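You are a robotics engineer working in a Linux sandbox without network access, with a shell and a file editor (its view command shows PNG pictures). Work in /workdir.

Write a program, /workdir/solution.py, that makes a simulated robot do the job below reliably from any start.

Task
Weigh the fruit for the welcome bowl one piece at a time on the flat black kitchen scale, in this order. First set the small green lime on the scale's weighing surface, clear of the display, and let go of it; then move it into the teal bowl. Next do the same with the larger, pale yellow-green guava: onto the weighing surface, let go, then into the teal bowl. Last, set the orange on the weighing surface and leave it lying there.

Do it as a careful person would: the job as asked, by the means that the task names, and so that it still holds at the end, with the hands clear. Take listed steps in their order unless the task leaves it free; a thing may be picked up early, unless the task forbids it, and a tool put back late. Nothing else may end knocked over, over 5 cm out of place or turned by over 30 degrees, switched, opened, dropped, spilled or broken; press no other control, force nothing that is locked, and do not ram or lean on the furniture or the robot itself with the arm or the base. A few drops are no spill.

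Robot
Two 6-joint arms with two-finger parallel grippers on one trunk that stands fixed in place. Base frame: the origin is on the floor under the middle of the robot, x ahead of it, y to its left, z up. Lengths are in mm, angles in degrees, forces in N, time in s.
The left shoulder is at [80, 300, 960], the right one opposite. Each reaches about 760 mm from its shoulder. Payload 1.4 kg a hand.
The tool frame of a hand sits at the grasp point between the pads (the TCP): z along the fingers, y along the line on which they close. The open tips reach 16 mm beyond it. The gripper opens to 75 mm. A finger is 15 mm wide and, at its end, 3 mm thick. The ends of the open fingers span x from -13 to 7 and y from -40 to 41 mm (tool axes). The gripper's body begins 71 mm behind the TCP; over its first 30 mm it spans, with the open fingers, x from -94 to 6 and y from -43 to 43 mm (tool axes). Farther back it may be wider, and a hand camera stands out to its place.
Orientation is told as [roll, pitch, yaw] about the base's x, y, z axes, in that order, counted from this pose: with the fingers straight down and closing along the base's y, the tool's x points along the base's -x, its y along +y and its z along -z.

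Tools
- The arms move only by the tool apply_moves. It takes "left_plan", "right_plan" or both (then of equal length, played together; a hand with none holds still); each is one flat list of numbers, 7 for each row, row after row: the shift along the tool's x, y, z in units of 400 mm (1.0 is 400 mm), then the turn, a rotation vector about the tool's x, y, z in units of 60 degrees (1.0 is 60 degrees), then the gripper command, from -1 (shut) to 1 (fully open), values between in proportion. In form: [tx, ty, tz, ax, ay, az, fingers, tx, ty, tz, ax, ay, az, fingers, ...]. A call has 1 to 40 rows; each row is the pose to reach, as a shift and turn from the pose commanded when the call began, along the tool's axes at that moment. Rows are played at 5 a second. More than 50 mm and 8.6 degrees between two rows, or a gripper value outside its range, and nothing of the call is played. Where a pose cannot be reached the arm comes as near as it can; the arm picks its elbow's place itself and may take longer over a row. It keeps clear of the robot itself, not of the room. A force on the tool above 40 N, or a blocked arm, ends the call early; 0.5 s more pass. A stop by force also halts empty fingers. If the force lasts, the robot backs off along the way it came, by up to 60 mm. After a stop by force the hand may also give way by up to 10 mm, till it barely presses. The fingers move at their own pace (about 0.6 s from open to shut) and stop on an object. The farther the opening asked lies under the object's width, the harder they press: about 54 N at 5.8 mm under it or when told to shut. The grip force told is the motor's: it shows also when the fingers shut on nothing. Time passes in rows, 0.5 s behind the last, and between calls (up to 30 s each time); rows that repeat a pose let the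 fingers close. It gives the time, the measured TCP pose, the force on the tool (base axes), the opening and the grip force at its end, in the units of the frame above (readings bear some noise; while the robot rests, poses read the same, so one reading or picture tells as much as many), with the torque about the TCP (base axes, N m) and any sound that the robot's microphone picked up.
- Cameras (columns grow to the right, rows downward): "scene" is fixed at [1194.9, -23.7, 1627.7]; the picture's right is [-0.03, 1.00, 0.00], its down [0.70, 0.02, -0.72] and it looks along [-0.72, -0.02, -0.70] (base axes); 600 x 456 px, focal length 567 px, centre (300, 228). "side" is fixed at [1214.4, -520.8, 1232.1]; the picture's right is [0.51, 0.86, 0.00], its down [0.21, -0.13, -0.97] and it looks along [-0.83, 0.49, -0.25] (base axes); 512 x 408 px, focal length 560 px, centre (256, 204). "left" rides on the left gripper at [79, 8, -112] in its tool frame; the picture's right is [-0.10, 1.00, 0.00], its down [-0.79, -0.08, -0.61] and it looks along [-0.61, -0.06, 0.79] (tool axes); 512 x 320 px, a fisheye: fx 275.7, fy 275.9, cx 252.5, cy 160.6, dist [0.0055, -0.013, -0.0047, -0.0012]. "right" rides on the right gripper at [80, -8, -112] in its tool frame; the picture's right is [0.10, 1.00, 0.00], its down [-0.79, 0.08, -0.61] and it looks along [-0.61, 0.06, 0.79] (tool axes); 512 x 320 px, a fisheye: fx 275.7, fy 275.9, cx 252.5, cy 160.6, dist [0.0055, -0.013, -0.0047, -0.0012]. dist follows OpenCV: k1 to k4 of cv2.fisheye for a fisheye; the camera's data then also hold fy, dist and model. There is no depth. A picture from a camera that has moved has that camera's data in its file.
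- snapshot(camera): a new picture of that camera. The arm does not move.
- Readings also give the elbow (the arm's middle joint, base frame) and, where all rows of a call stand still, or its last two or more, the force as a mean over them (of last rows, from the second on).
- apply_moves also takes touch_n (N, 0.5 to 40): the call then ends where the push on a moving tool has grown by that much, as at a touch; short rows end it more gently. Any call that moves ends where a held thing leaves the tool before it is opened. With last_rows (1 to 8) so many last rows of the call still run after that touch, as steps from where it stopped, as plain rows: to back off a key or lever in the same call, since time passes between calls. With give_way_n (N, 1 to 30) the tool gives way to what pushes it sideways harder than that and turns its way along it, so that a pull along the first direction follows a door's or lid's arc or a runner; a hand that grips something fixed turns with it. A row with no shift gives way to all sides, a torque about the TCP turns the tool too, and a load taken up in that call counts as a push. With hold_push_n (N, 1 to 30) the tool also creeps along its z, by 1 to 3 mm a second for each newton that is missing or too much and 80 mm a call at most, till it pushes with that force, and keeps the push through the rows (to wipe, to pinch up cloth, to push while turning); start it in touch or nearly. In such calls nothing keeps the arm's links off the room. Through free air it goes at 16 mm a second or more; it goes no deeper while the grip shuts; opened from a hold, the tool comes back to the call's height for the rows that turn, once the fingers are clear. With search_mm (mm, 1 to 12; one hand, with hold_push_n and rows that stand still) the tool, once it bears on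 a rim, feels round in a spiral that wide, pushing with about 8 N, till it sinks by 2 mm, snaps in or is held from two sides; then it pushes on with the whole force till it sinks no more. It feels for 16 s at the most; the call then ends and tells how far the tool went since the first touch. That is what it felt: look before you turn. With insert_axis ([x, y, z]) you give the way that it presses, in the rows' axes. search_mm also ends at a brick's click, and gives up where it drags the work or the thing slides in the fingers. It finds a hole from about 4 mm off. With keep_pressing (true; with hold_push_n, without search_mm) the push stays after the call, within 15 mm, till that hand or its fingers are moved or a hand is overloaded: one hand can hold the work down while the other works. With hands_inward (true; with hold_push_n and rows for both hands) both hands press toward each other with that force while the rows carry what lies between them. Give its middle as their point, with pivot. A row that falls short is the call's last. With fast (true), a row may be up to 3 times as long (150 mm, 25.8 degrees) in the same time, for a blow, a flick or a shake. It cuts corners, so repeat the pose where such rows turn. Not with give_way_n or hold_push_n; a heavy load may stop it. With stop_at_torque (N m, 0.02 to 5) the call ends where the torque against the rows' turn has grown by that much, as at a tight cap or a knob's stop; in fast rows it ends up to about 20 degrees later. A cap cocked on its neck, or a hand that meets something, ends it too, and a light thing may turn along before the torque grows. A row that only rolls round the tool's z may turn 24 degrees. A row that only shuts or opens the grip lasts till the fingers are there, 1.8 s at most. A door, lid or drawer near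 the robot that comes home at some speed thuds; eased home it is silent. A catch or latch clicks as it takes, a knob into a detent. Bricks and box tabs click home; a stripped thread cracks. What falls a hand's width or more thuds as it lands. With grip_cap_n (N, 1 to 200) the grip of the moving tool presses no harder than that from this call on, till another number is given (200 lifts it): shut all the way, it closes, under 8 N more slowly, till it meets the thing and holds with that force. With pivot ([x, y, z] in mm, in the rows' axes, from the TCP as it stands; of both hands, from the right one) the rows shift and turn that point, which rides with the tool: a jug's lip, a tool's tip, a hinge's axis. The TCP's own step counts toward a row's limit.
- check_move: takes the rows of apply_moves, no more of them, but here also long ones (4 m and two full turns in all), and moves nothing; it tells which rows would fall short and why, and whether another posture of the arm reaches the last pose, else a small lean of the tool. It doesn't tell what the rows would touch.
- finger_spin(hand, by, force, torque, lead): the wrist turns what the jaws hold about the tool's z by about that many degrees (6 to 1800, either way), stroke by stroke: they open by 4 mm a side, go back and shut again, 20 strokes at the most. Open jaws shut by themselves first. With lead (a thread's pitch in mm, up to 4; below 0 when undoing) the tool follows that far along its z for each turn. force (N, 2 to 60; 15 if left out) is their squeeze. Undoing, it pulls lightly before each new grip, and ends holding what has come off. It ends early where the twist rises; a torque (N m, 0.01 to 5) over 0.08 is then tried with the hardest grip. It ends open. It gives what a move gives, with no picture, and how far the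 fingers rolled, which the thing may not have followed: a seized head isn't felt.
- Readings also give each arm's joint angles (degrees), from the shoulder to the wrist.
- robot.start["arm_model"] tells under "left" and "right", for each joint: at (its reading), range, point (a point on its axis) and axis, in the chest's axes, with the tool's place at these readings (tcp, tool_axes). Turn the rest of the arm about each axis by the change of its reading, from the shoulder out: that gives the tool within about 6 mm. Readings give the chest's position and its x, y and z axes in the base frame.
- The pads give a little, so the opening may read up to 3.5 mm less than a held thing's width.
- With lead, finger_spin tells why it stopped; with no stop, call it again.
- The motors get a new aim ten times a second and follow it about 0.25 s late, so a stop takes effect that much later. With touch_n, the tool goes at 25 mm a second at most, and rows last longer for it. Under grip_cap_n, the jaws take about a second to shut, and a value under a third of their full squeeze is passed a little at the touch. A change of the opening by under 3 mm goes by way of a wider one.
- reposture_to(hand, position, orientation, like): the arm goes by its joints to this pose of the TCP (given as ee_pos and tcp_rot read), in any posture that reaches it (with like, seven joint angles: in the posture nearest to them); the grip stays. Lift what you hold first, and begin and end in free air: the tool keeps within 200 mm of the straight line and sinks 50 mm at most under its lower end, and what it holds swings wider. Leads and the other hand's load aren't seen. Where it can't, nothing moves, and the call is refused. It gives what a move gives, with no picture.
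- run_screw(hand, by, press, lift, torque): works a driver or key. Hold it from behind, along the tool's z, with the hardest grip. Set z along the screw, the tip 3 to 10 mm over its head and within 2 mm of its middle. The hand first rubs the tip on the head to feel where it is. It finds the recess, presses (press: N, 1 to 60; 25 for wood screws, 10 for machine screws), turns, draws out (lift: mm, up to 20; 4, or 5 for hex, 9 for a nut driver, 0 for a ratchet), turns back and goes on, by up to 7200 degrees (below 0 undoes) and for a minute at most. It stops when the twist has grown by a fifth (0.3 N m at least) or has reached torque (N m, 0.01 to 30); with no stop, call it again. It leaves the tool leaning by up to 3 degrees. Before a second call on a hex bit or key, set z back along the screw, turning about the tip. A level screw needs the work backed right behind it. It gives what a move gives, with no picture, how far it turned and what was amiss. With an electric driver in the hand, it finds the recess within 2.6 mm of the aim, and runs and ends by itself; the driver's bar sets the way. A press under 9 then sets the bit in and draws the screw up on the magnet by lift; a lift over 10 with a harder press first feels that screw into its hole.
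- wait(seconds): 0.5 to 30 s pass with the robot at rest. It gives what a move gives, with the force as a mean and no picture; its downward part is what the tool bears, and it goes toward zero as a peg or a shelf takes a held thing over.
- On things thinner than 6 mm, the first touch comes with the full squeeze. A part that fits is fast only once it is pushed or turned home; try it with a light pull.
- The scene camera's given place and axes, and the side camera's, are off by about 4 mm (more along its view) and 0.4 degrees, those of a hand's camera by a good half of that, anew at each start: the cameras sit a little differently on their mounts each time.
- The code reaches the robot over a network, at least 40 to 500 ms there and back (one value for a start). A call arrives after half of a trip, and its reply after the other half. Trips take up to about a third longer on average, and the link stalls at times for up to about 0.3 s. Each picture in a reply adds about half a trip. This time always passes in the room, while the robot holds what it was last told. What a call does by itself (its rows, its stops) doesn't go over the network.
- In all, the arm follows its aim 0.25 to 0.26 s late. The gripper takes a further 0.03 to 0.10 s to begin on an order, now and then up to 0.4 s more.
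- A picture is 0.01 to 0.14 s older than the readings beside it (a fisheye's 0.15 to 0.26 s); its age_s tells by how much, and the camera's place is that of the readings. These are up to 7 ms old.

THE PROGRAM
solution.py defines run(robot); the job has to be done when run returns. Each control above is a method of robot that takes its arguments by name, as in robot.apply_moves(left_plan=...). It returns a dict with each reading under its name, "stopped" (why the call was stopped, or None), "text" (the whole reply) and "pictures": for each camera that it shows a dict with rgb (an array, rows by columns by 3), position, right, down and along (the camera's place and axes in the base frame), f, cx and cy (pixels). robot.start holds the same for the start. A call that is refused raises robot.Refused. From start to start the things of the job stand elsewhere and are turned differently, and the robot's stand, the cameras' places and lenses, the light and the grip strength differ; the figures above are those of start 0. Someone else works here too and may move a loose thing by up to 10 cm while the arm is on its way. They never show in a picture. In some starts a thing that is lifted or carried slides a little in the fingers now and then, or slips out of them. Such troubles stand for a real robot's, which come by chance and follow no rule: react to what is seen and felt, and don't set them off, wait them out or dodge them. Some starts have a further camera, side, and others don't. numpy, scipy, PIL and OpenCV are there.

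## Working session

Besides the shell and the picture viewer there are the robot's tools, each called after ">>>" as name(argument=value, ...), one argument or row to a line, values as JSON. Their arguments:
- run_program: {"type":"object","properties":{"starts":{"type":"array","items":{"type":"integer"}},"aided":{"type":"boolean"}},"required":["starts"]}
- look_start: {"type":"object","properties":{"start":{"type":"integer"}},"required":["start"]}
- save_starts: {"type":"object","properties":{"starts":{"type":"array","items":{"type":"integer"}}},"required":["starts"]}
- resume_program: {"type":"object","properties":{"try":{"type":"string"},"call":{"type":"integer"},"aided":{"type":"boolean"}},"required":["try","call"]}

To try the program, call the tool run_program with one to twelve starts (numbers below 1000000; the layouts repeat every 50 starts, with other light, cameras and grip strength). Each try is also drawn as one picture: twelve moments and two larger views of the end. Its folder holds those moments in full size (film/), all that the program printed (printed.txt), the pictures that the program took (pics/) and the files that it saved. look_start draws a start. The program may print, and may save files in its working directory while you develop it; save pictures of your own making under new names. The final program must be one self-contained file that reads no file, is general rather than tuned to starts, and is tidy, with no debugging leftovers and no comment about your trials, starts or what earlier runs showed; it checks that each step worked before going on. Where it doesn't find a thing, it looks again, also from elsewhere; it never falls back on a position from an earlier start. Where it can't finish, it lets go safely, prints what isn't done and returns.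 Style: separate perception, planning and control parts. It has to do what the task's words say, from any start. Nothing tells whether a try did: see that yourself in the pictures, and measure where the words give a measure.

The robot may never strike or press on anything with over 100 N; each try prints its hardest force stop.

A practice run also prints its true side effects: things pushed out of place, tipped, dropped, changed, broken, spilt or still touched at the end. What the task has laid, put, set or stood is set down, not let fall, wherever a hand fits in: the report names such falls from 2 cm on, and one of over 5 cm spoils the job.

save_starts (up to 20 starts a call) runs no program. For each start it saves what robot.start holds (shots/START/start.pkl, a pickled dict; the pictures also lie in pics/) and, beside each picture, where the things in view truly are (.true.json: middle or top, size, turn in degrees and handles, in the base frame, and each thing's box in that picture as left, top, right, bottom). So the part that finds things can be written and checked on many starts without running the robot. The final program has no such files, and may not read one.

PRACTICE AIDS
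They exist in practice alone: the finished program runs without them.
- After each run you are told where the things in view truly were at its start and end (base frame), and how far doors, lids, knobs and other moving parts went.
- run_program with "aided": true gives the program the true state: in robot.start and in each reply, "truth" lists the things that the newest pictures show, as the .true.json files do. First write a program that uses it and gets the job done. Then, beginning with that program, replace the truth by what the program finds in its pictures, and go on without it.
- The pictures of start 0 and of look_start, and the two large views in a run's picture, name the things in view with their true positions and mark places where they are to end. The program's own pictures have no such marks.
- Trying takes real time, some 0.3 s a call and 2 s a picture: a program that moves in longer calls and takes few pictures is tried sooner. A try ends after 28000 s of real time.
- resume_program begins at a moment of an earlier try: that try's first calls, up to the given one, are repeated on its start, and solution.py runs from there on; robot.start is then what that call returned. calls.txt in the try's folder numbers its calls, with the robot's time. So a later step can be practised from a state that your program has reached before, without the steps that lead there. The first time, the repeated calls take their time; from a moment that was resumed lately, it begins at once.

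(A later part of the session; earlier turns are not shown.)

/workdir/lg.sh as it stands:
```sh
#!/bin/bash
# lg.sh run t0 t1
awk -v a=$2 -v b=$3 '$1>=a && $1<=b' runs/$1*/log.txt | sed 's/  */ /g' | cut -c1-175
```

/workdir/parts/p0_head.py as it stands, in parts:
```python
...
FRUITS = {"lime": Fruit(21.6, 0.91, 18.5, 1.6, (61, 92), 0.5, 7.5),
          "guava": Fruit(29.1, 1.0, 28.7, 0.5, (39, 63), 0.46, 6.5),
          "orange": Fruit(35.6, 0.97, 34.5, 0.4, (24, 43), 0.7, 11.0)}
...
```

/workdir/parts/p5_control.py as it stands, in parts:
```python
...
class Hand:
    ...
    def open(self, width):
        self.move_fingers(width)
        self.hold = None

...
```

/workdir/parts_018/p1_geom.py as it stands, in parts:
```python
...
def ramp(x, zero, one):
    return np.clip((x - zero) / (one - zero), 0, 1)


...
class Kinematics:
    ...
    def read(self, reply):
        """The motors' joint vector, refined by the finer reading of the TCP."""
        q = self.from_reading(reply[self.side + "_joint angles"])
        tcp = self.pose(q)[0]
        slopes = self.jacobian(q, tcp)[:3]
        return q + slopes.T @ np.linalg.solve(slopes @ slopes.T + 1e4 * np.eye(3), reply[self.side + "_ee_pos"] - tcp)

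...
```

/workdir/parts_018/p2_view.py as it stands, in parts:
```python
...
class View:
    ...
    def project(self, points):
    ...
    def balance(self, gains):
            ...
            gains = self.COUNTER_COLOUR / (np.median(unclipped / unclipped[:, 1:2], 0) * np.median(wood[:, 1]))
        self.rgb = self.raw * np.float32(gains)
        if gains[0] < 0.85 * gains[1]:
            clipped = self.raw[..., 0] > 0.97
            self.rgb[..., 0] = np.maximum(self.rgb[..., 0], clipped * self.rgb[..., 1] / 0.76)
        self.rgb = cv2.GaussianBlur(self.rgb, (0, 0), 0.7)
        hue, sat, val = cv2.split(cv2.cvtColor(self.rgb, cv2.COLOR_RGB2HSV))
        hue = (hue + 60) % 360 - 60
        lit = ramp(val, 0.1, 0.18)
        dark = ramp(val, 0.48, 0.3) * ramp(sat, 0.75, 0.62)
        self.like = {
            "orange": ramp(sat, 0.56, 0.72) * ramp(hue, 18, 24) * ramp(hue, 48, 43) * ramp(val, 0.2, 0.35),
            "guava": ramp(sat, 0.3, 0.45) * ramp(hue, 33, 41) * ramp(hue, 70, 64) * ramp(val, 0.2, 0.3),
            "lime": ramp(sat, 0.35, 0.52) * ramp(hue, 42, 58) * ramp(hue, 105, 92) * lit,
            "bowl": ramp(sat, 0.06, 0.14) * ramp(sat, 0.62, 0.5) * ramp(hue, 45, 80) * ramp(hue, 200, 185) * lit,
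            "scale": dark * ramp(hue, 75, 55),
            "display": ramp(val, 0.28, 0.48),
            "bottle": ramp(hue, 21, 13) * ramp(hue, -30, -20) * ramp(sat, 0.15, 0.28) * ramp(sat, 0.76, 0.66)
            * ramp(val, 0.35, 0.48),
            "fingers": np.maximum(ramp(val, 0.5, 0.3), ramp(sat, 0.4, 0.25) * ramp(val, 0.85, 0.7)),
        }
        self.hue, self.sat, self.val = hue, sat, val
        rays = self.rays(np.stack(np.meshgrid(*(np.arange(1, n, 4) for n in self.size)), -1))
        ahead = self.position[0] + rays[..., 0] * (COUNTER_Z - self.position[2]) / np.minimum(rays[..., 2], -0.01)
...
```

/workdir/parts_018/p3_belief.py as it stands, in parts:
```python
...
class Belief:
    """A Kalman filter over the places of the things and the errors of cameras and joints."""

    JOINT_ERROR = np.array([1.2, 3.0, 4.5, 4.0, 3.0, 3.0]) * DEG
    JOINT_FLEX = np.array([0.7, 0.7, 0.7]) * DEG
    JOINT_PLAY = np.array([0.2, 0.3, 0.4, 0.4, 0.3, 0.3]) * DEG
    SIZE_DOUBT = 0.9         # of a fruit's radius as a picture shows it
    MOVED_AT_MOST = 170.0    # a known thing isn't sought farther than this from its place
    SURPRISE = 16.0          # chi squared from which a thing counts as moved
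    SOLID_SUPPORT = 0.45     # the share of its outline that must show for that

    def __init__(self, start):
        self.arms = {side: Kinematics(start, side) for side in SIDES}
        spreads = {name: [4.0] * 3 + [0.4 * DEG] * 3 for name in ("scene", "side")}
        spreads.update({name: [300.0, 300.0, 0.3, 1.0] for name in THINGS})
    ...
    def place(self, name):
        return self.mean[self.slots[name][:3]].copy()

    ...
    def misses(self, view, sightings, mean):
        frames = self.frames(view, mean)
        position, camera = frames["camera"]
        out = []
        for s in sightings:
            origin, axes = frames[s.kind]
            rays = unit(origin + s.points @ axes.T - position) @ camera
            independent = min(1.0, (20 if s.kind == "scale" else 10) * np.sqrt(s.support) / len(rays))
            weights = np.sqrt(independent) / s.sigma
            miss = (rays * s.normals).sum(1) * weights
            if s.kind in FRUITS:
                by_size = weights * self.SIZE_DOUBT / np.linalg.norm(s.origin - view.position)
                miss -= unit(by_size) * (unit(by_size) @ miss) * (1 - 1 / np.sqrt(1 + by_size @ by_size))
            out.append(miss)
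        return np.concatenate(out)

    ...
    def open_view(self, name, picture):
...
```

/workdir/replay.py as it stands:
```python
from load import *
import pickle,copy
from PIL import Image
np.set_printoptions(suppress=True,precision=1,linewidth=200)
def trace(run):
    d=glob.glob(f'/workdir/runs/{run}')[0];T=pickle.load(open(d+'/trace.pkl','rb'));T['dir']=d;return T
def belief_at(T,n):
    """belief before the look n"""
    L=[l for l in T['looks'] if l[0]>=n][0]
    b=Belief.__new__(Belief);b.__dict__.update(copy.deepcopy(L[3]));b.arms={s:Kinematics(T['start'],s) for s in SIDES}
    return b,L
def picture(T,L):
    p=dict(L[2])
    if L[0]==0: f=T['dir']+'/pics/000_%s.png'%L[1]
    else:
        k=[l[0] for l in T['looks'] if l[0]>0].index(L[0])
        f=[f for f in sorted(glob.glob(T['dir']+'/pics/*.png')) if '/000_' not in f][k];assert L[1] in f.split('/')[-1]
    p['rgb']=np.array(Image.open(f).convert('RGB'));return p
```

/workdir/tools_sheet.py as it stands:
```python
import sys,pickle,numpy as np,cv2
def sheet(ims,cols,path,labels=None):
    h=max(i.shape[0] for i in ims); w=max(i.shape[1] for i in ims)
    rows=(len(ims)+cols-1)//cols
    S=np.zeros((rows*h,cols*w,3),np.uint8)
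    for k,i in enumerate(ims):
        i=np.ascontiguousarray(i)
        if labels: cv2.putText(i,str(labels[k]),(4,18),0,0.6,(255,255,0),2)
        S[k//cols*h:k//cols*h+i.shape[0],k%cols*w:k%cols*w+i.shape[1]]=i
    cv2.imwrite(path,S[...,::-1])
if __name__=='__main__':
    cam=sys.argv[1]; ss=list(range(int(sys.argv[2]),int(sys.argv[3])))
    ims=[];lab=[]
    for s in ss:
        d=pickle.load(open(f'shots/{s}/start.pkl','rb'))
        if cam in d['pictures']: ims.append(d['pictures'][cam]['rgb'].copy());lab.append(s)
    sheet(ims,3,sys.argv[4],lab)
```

View /workdir/view/a.png

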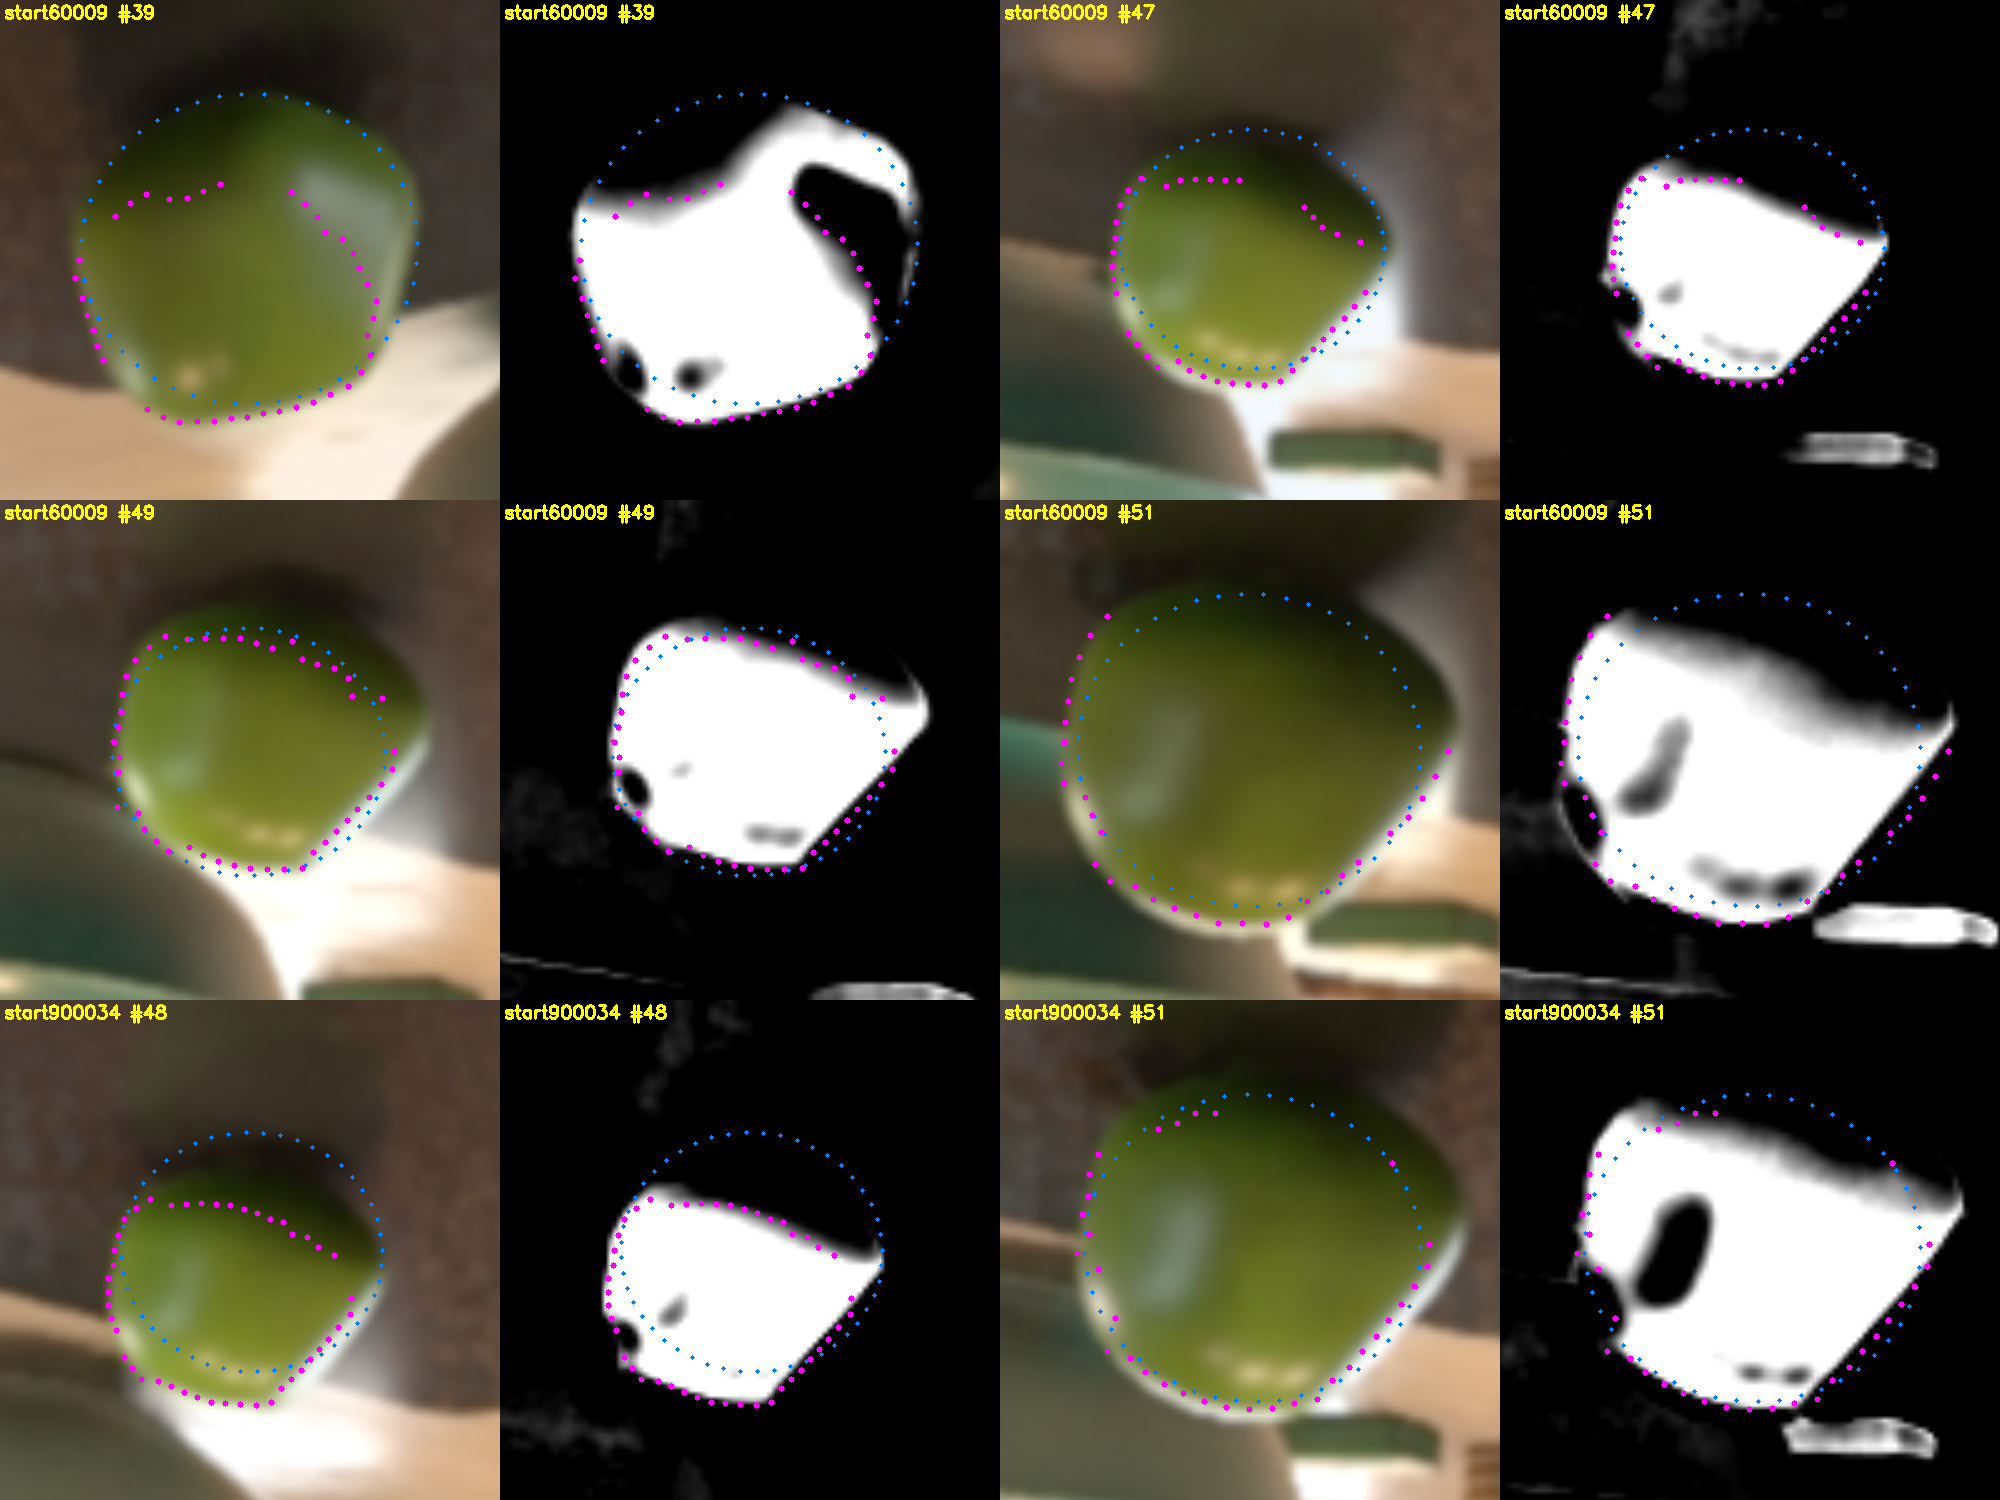

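```bash
cd /workdir && cat > crop2.py <<'E'
from chain import *
from tools_sheet import sheet
ims=[]
def lime2(v):
    hue,sat,val=v.hue,v.sat,v.val
    return ramp(sat, 0.35, 0.52) * ramp(hue, 42, 58) * ramp(hue, 115, 100) * ramp(val,0.02,0.05)
def lime3(v):
    r,g,b=cv2.split(cv2.GaussianBlur(v.rgb,(0,0),0.8));hue,sat,val=v.hue,v.sat,v.val
    return ramp(sat, 0.35+0.2*ramp(val,0.2,0.08), 0.52+0.2*ramp(val,0.2,0.08)) * ramp(hue, 42, 58) * ramp(hue, 115, 100) * ramp(val,0.02,0.05)
for a in sys.argv[1:]:
    run,ns=a.split(':');T=trace(run)
    for n in map(int,ns.split(',')):
        b,L=belief_at(T,n);v=b.open_view(L[1],picture(T,L));c=v.project(b.place('lime')).round().astype(int);h=60;Z=300/120
        M=np.array([[Z,0,-Z*(c[0]-h)],[0,Z,-Z*(c[1]-h)]],float)
        g=lambda x:np.uint8(np.dstack([np.clip(x,0,1)]*3)*255)
        for img in (np.clip(v.rgb**0.5*255,0,255).astype(np.uint8),g(v.hue/140),g(v.sat),g(v.like['lime']),g(lime2(v)),g(lime3(v))): ims.append(cv2.warpAffine(img,M,(300,300)))
sheet(ims,6,'view/a.png')
E
grep -n "def ramp" -A3 parts/p1_geom.py; python3 crop2.py 018_start60009:39,47 018_start900034:48,38 018_start2005:38 018_start5028:40
```

```text
21:def ramp(x, zero, one):
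22-    return np.clip((x - zero) / (one - zero), 0, 1)
23-
24-
```

View /workdir/view/a.png

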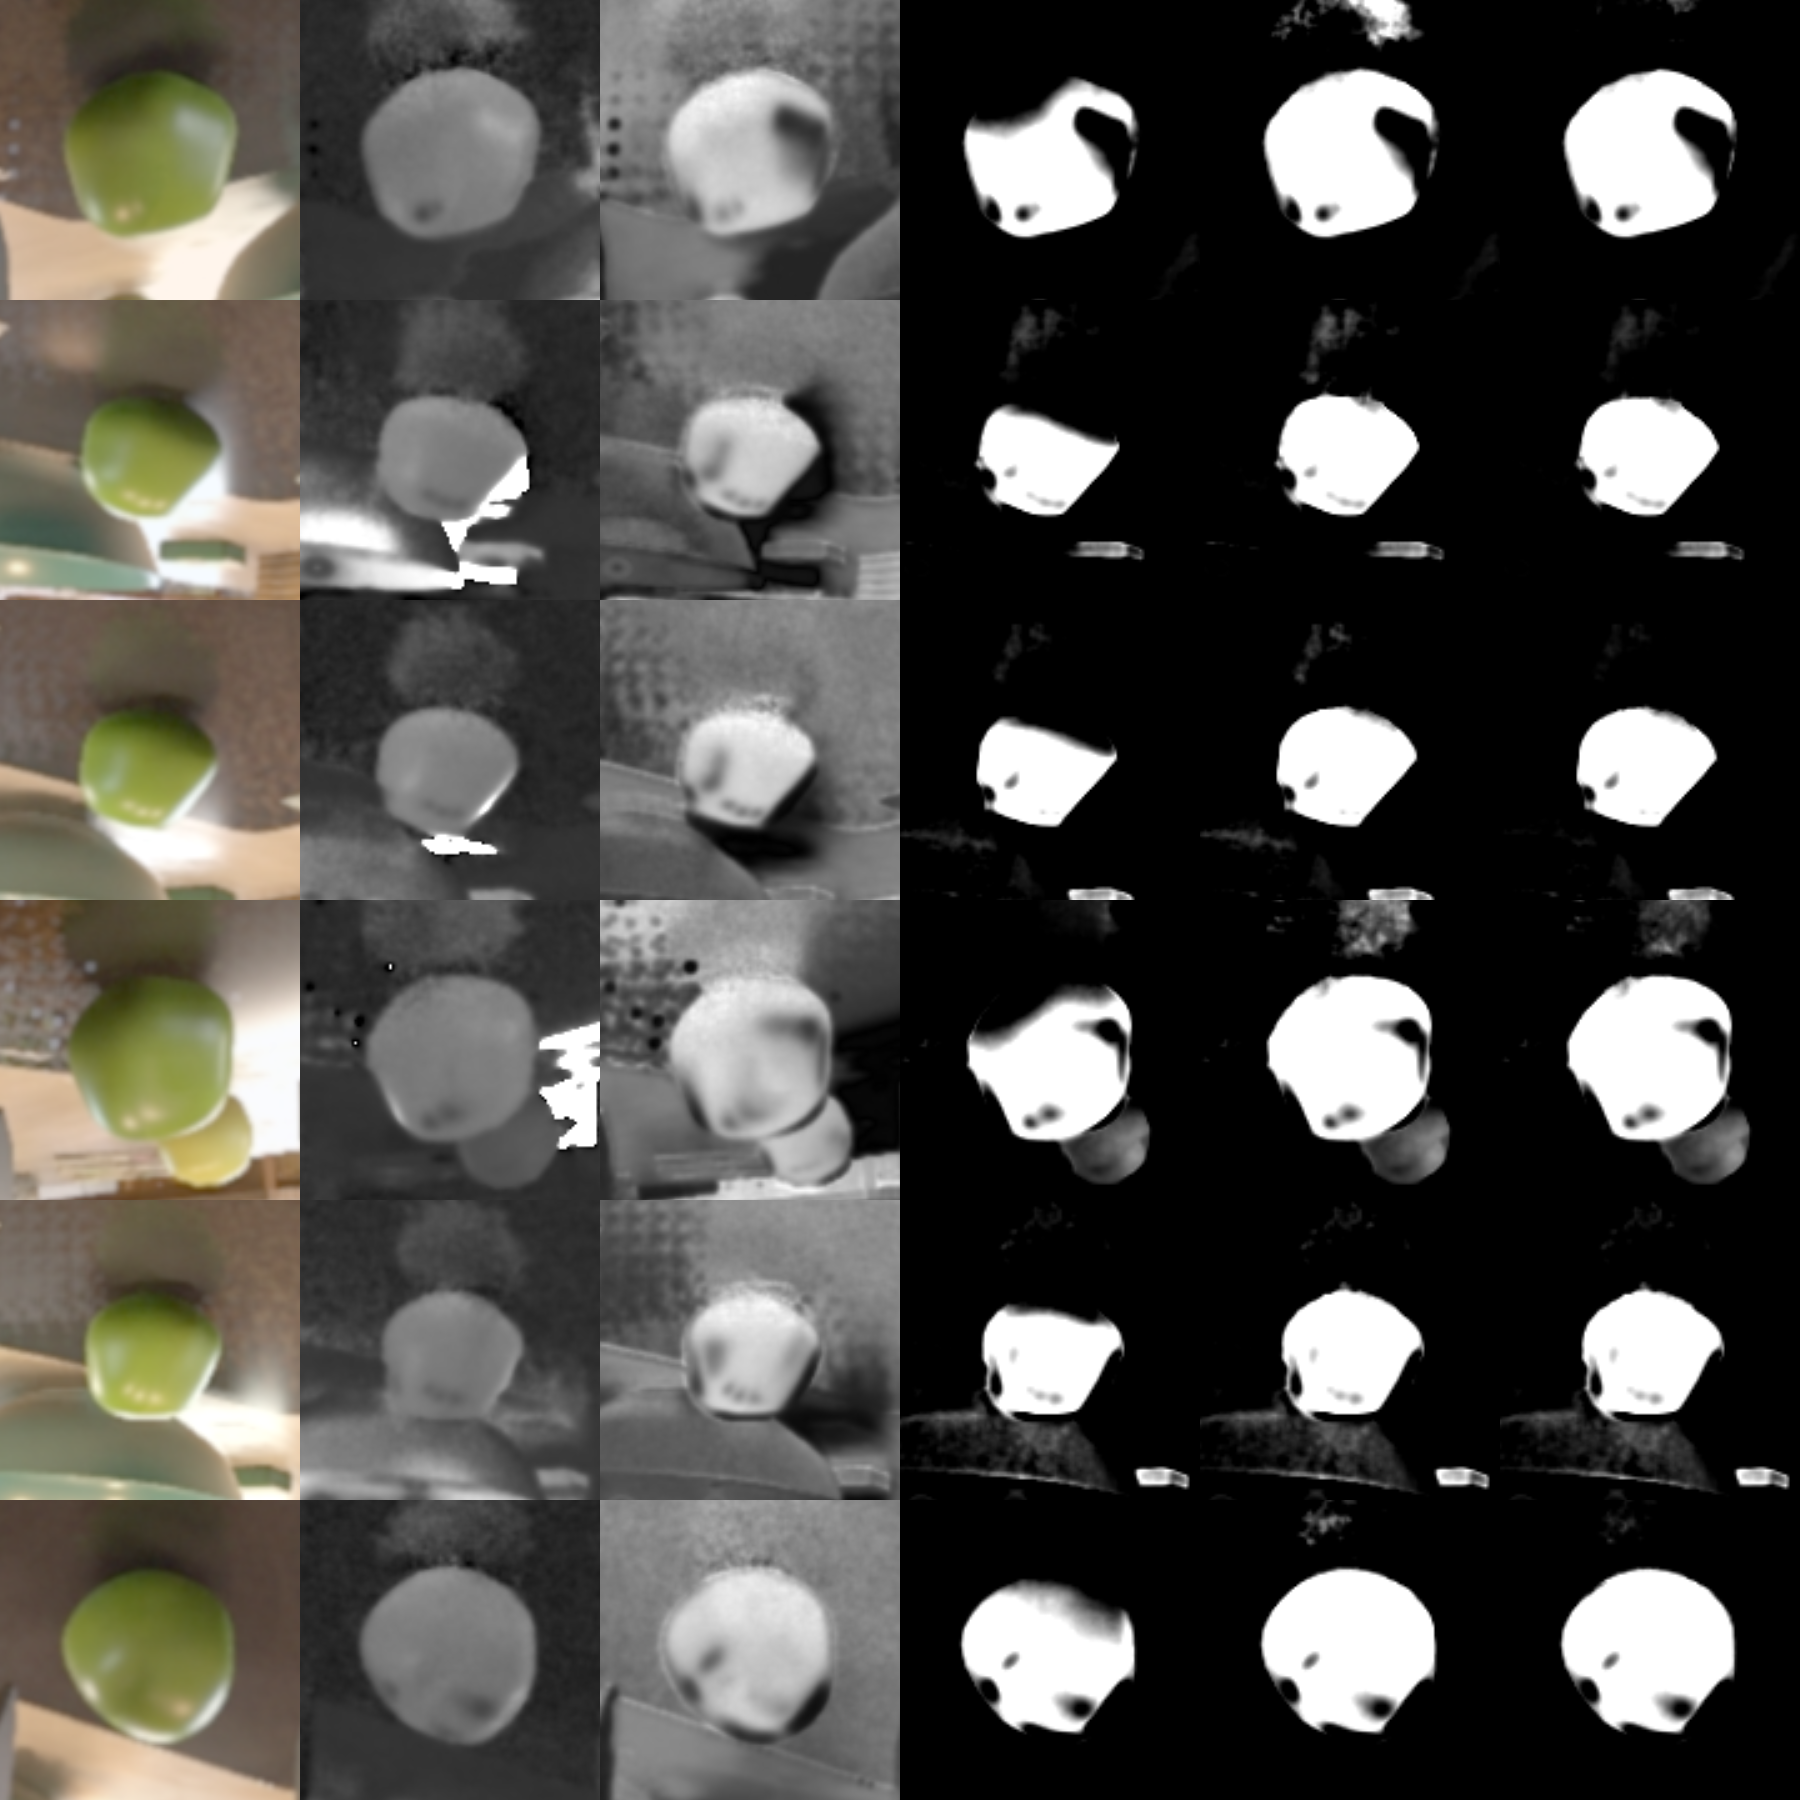

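```bash
cd /workdir && python3 - <<'E'
p='parts/p2_view.py';s=open(p).read()
s=s.replace('''"lime": ramp(sat, 0.35, 0.52) * ramp(hue, 42, 58) * ramp(hue, 105, 92) * lit,''','''"lime": ramp(sat - 0.2 * ramp(val, 0.2, 0.08), 0.35, 0.52) * ramp(hue, 42, 58) * ramp(hue, 108, 95)
            * ramp(val, 0.02, 0.05),''')
s=s.replace('''        lit = ramp(val, 0.1, 0.18)
''','')
s=s.replace('''* ramp(hue, 200, 185) * lit,''','''* ramp(hue, 200, 185)
            * ramp(val, 0.1, 0.18),''')
open(p,'w').write(s)
p='parts/p3_belief.py';s=open(p).read()
s=s.replace("by_size = weights * self.SIZE_DOUBT / np.linalg.norm(s.origin - view.position)","size_doubt = max(self.SIZE_DOUBT, FRUITS[s.kind].roundness)\n                by_size = weights * size_doubt / np.linalg.norm(s.origin - view.position)")
s=s.replace("SIZE_DOUBT = 0.9         # of a fruit's radius as a picture shows it","SIZE_DOUBT = 0.9         # of a round fruit's radius as a picture shows it")
open(p,'w').write(s)
E
(python3 chain.py new 018 012 011 > o1.txt 2>&1 &) ; python3 crop.py scale 018_start3013:19; ./lg.sh 018_start3013 20 45
```

```text
 20.5 #10 moved 191 miss [-1.8 0.3 4.1] lag [ 0.1 -0.1 0.2 0. 0.2 -0. ] w74.9 
 20.5 #11 look left scale*[3,2] bowl*[2,2] bottle[1,2] lime*[2,1,1] guava[3,3,0] orange*[3,3,0]
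 24.1 #12 moved 121 miss [-5.7 -3. -2.1] lag [ 0.2 0. -0.5 0.9 0.2 0.2] w74.9 
 24.1 #13 look left scale*[4,2] bowl*[2,2] bottle[1,3] lime[2,2,1] guava*[3,3,0] orange*[3,3,0]
 24.1 ==== TRANSFER lime scale
 24.1 find lime scale bowl
 24.1 #14 look scene scale*[4,2] bowl*[2,2] bottle*[2,2] lime*[3,1,1] guava*[3,3,0] orange*[3,3,0]
 24.1 == pick lime scale
 24.1 stance left at [441.6 229.5 893.9] tilt49 yaw2 roll1 bend123 off[-0.6 0. 4.9] way[-0.7 0.2 0.7] c2
 33.7 #15 moved 247 miss [ 1.1 1.8 -0.6] lag [-0.4 0.6 -0.7 0.5 -0.3 -0.3] w74.9 
 33.7 #16 look left scale*[7,1] bowl*[5,1] bottle[4,1] lime*[6,0,1] guava*[6,2,0] orange*[6,2,1]
 33.7 STANCE left at [445. 228.4 894.2] tilt48 yaw2 roll2 bend121 off[-0.5 0. 4.9] way[-0.7 0.1 0.7] c1
 39.1 #17 moved 63 miss [ 3.1 -2.3 7.5] lag [-0.1 -0. 0.2 0.4 -0.1 0.3] w66.2 
 40.3 #18 moved 8 miss [-1.2 0.2 -0.8] lag [ 0.1 0.9 -0. 0.3 -0.2 -0. ] w64.8 
 40.3 #18 reached, miss [ 1.4 -0.1 -0.3] F [-0.1, -0.3, -2.6] w 64.8
 40.3 #19 look left scale*[7,1] bowl[5,1] bottle[5,1] lime*[7,0,1] guava*[6,2,1] orange*[7,2,1]
 43.6 #20 moved 45 miss [ 4. -0.3 3. ] lag [ 0.1 -0.5 0.4 0.8 -0. 0. ] w64.8 
 44.8 #21 moved 5 miss [-0.5 -0.6 0. ] lag [ 0.1 -0.3 0.2 0.8 0.1 -0.2] w64.8 
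 44.8 #21 reached, miss [ 0.2 -0.7 -0.3] F [-1.3, 0.2, 0.8] w 64.8
```

View /workdir/view/a.png

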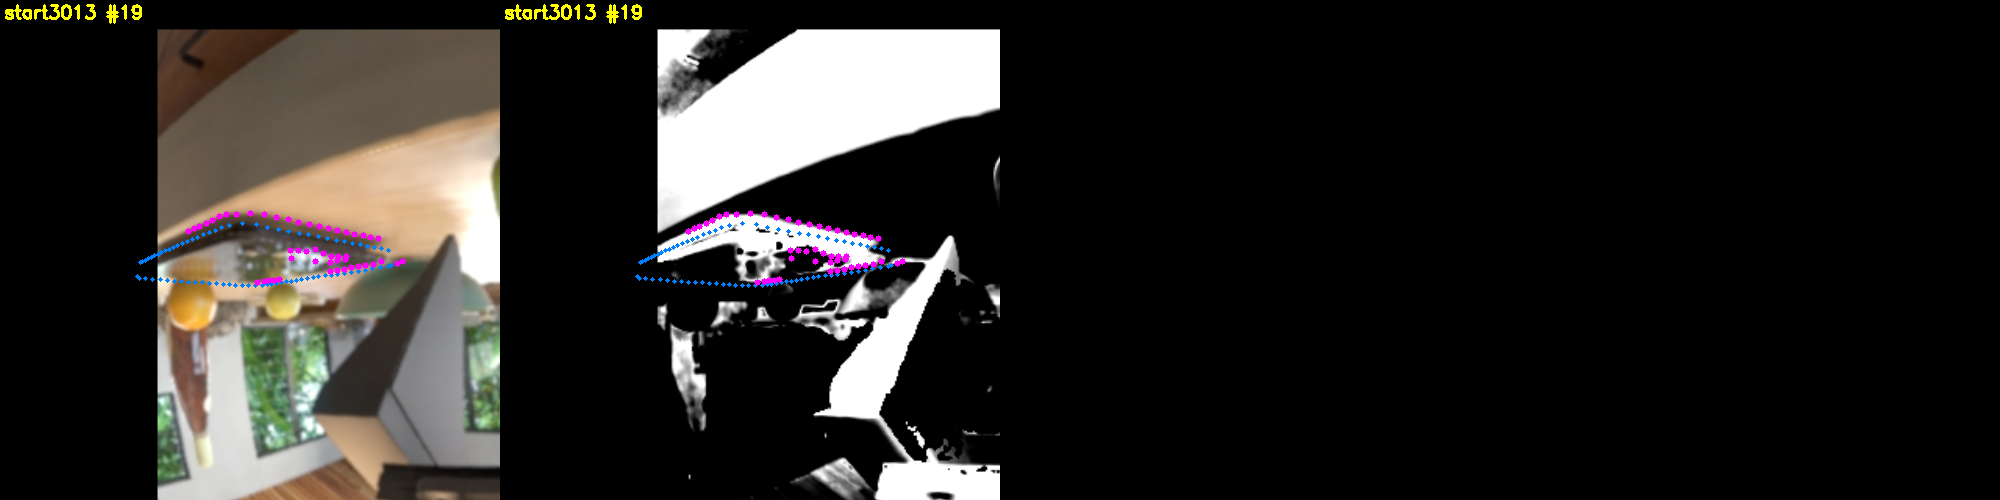

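```bash
cd /workdir && sleep 560; cat o1.txt
```

```text
lime grasp n 64 rms 2.7 top [ 2.8  3.3  4.1  5.6 17. ] | all seen 247 >6: 1 >10: 1 | near unseen 1
guava grasp n 64 rms 2.3 top [ 3.7  4.   4.2  4.4 11.1] | all seen 766 >6: 11 >10: 3 | near unseen 1
orange grasp n 38 rms 2.4 top [2.7 2.7 3.2 3.4 9.2] | all seen 759 >6: 4 >10: 1 | near unseen 8
018_start3013 19 left lime True [  3.3 -16.7   1. ] True True counter 0 0.79
018_start3013 19 left guava True [  2.8 -15.3   0.5] False False counter 0 0.92
018_start3013 19 left orange True [  3.6 -15.1   0.7] False False counter 0 0.69
012_start16 16 left lime True [ 5.3 -0.9 -1.7] True True counter 0 0.85
012_start16 93 right orange True [ 2.1  8.9 -0.3] False True counter 0 0.85
012_start16 96 right orange True [ 2.   9.  -0.3] False True counter 0 0.77
012_start16 98 right orange True [ 2.1  9.  -0.4] True True counter 0 0.73
011_start2 54 right guava True [ 6.7 -9.4 -0.1] False True counter 9 0.90
011_start2 56 right guava True [  3.5 -10.5   0.2] True True counter 4 0.67
011_start7 120 right guava True [-8.9 -2.4  1.7] False True counter 35 1.00
```

```bash
cd /workdir && python3 crop.py guava 011_start2:54,56 011_start7:120 && cp view/a.png view/b.png; python3 - <<'E'
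import pickle,numpy as np
np.set_printoptions(suppress=True,precision=1,linewidth=200)
R=pickle.load(open('/workdir/new.pkl','rb'))
for r in R:
    if r[0]=='012_start16' and 80<r[1]<100 or r[0]=='011_start2' and 45<r[1]<60: print(*r[:8])
E
./lg.sh 012_start16 150 200 | grep look; grep -h look runs/018_start7022/log.txt | awk '{print}' | grep -E "bowl\*?\[-?(1[0-9]|[2-9][0-9])|bowl\*?\[-?[0-9]+,-?(1[0-9]|[2-9][0-9])" | head
```

```text
012_start16 82 scene lime True [ 0.5 -0.7  3. ] False False
012_start16 82 scene orange True [ 0.5 -2.4 -0.3] False False
012_start16 83 left lime True [ 0.6 -0.5  3. ] False True
012_start16 83 left orange True [ 0.5 -2.4 -0.3] False False
012_start16 89 scene lime True [ 0.2 -4.  -0. ] False False
012_start16 89 scene guava True [-1.5 -4.4 -0.4] False False
012_start16 89 scene orange True [ 0.4 -2.3 -0.3] False False
012_start16 90 scene lime True [ 0.3 -3.5  0.1] False False
012_start16 90 scene guava True [-1.6 -4.2 -0.1] False False
012_start16 90 scene orange True [ 0.3 -2.3 -0.3] False False
012_start16 93 right lime False [2.1 7.7 0.1] False False
012_start16 93 right guava False [ 0.2  7.  -0.2] False False
012_start16 93 right orange True [ 2.1  8.9 -0.3] False True
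012_start16 96 right lime False [2.  7.8 0.1] False False
012_start16 96 right guava False [ 0.1  7.1 -0.2] False False
012_start16 96 right orange True [ 2.   9.  -0.3] False True
012_start16 98 right lime False [2.  7.9 0.1] False False
012_start16 98 right guava False [ 0.2  7.1 -0.2] False False
012_start16 98 right orange True [ 2.1  9.  -0.4] True True
011_start2 49 scene lime False [33.5 35.2 -2.5] False False
011_start2 49 scene guava True [ 2.2 -1.6 -0. ] False False
011_start2 49 scene orange True [ 1.2 -1.7  0.3] False False
011_start2 50 side lime True [ 0.1 -3.6 -0.5] False False
011_start2 50 side guava True [ 2.2 -1.5 -0. ] False False
011_start2 50 side orange False [ 1.2 -1.6  0.3] False False
011_start2 51 scene lime False [ 0.2 -3.5 -0.5] False False
011_start2 51 scene guava True [ 2.2 -1.5 -0. ] False False
011_start2 51 scene orange True [ 1.3 -1.7  0.3] False False
011_start2 54 right lime False [ 0.2 -3.9 -0.5] False False
011_start2 54 right guava True [ 6.7 -9.4 -0.1] False True
011_start2 54 right orange True [ 0.9 -2.5  0.1] False True
011_start2 56 right lime False [ 0.2 -3.9 -0.5] False False
011_start2 56 right guava True [  3.5 -10.5   0.2] True True
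011_start2 56 right orange False [ 0.7 -2.5  0.1] False True
 161.4 #74 look left scale*[-4,1] bowl*[-4,-1] bottle[-4,0] lime*[-4,1,3] guava*[-3,0,-1] orange*[-4,-1,0]
 164.7 #76 look left scale*[-4,1] bowl*[-4,-1] bottle[-4,0] lime[-4,1,3] guava*[-3,0,-1] orange*[-4,-1,0]
 179.0 #82 look scene scale*[-4,1] bowl*[-4,-1] bottle*[-4,0] lime*[-4,1,3] orange*[-4,-1,0]
 179.0 #83 look left scale[-4,1] bowl*[-4,-1] bottle[-4,0] lime*[-4,1,3] orange*[-4,-2,0]
 190.4 #89 look scene scale*[-4,1] bowl*[-4,-1] bottle*[-4,0] lime*[-7,-5,-1] guava*[-6,-3,0] orange*[-4,-1,0]
 190.4 #90 look scene scale*[-4,1] bowl*[-4,-1] bottle*[-4,0] lime*[-6,-4,0] guava*[-6,-3,0] orange*[-4,-1,0]
   0.0   #0 look scene scale*[536,-65] bowl*[737,-40] bottle*[625,133] lime*[458,200] guava*[820,-232] orange*[597,-291]
   0.0   #0 look side scale*[530,-66] bowl*[731,-42] bottle*[619,133] lime*[451,199] guava*[813,-231] orange*[591,-292]
  89.9   #39 look right scale*[-1,1] bowl*[-13,9] bottle[-1,0] lime*[1,1,1] guava*[-1,0,0] orange*[-1,0,1]
  94.3   #41 look right scale*[-1,1] bowl*[-12,5] bottle[-1,0] lime*[1,0,1] guava*[-1,0,0] orange[-1,0,1]
```

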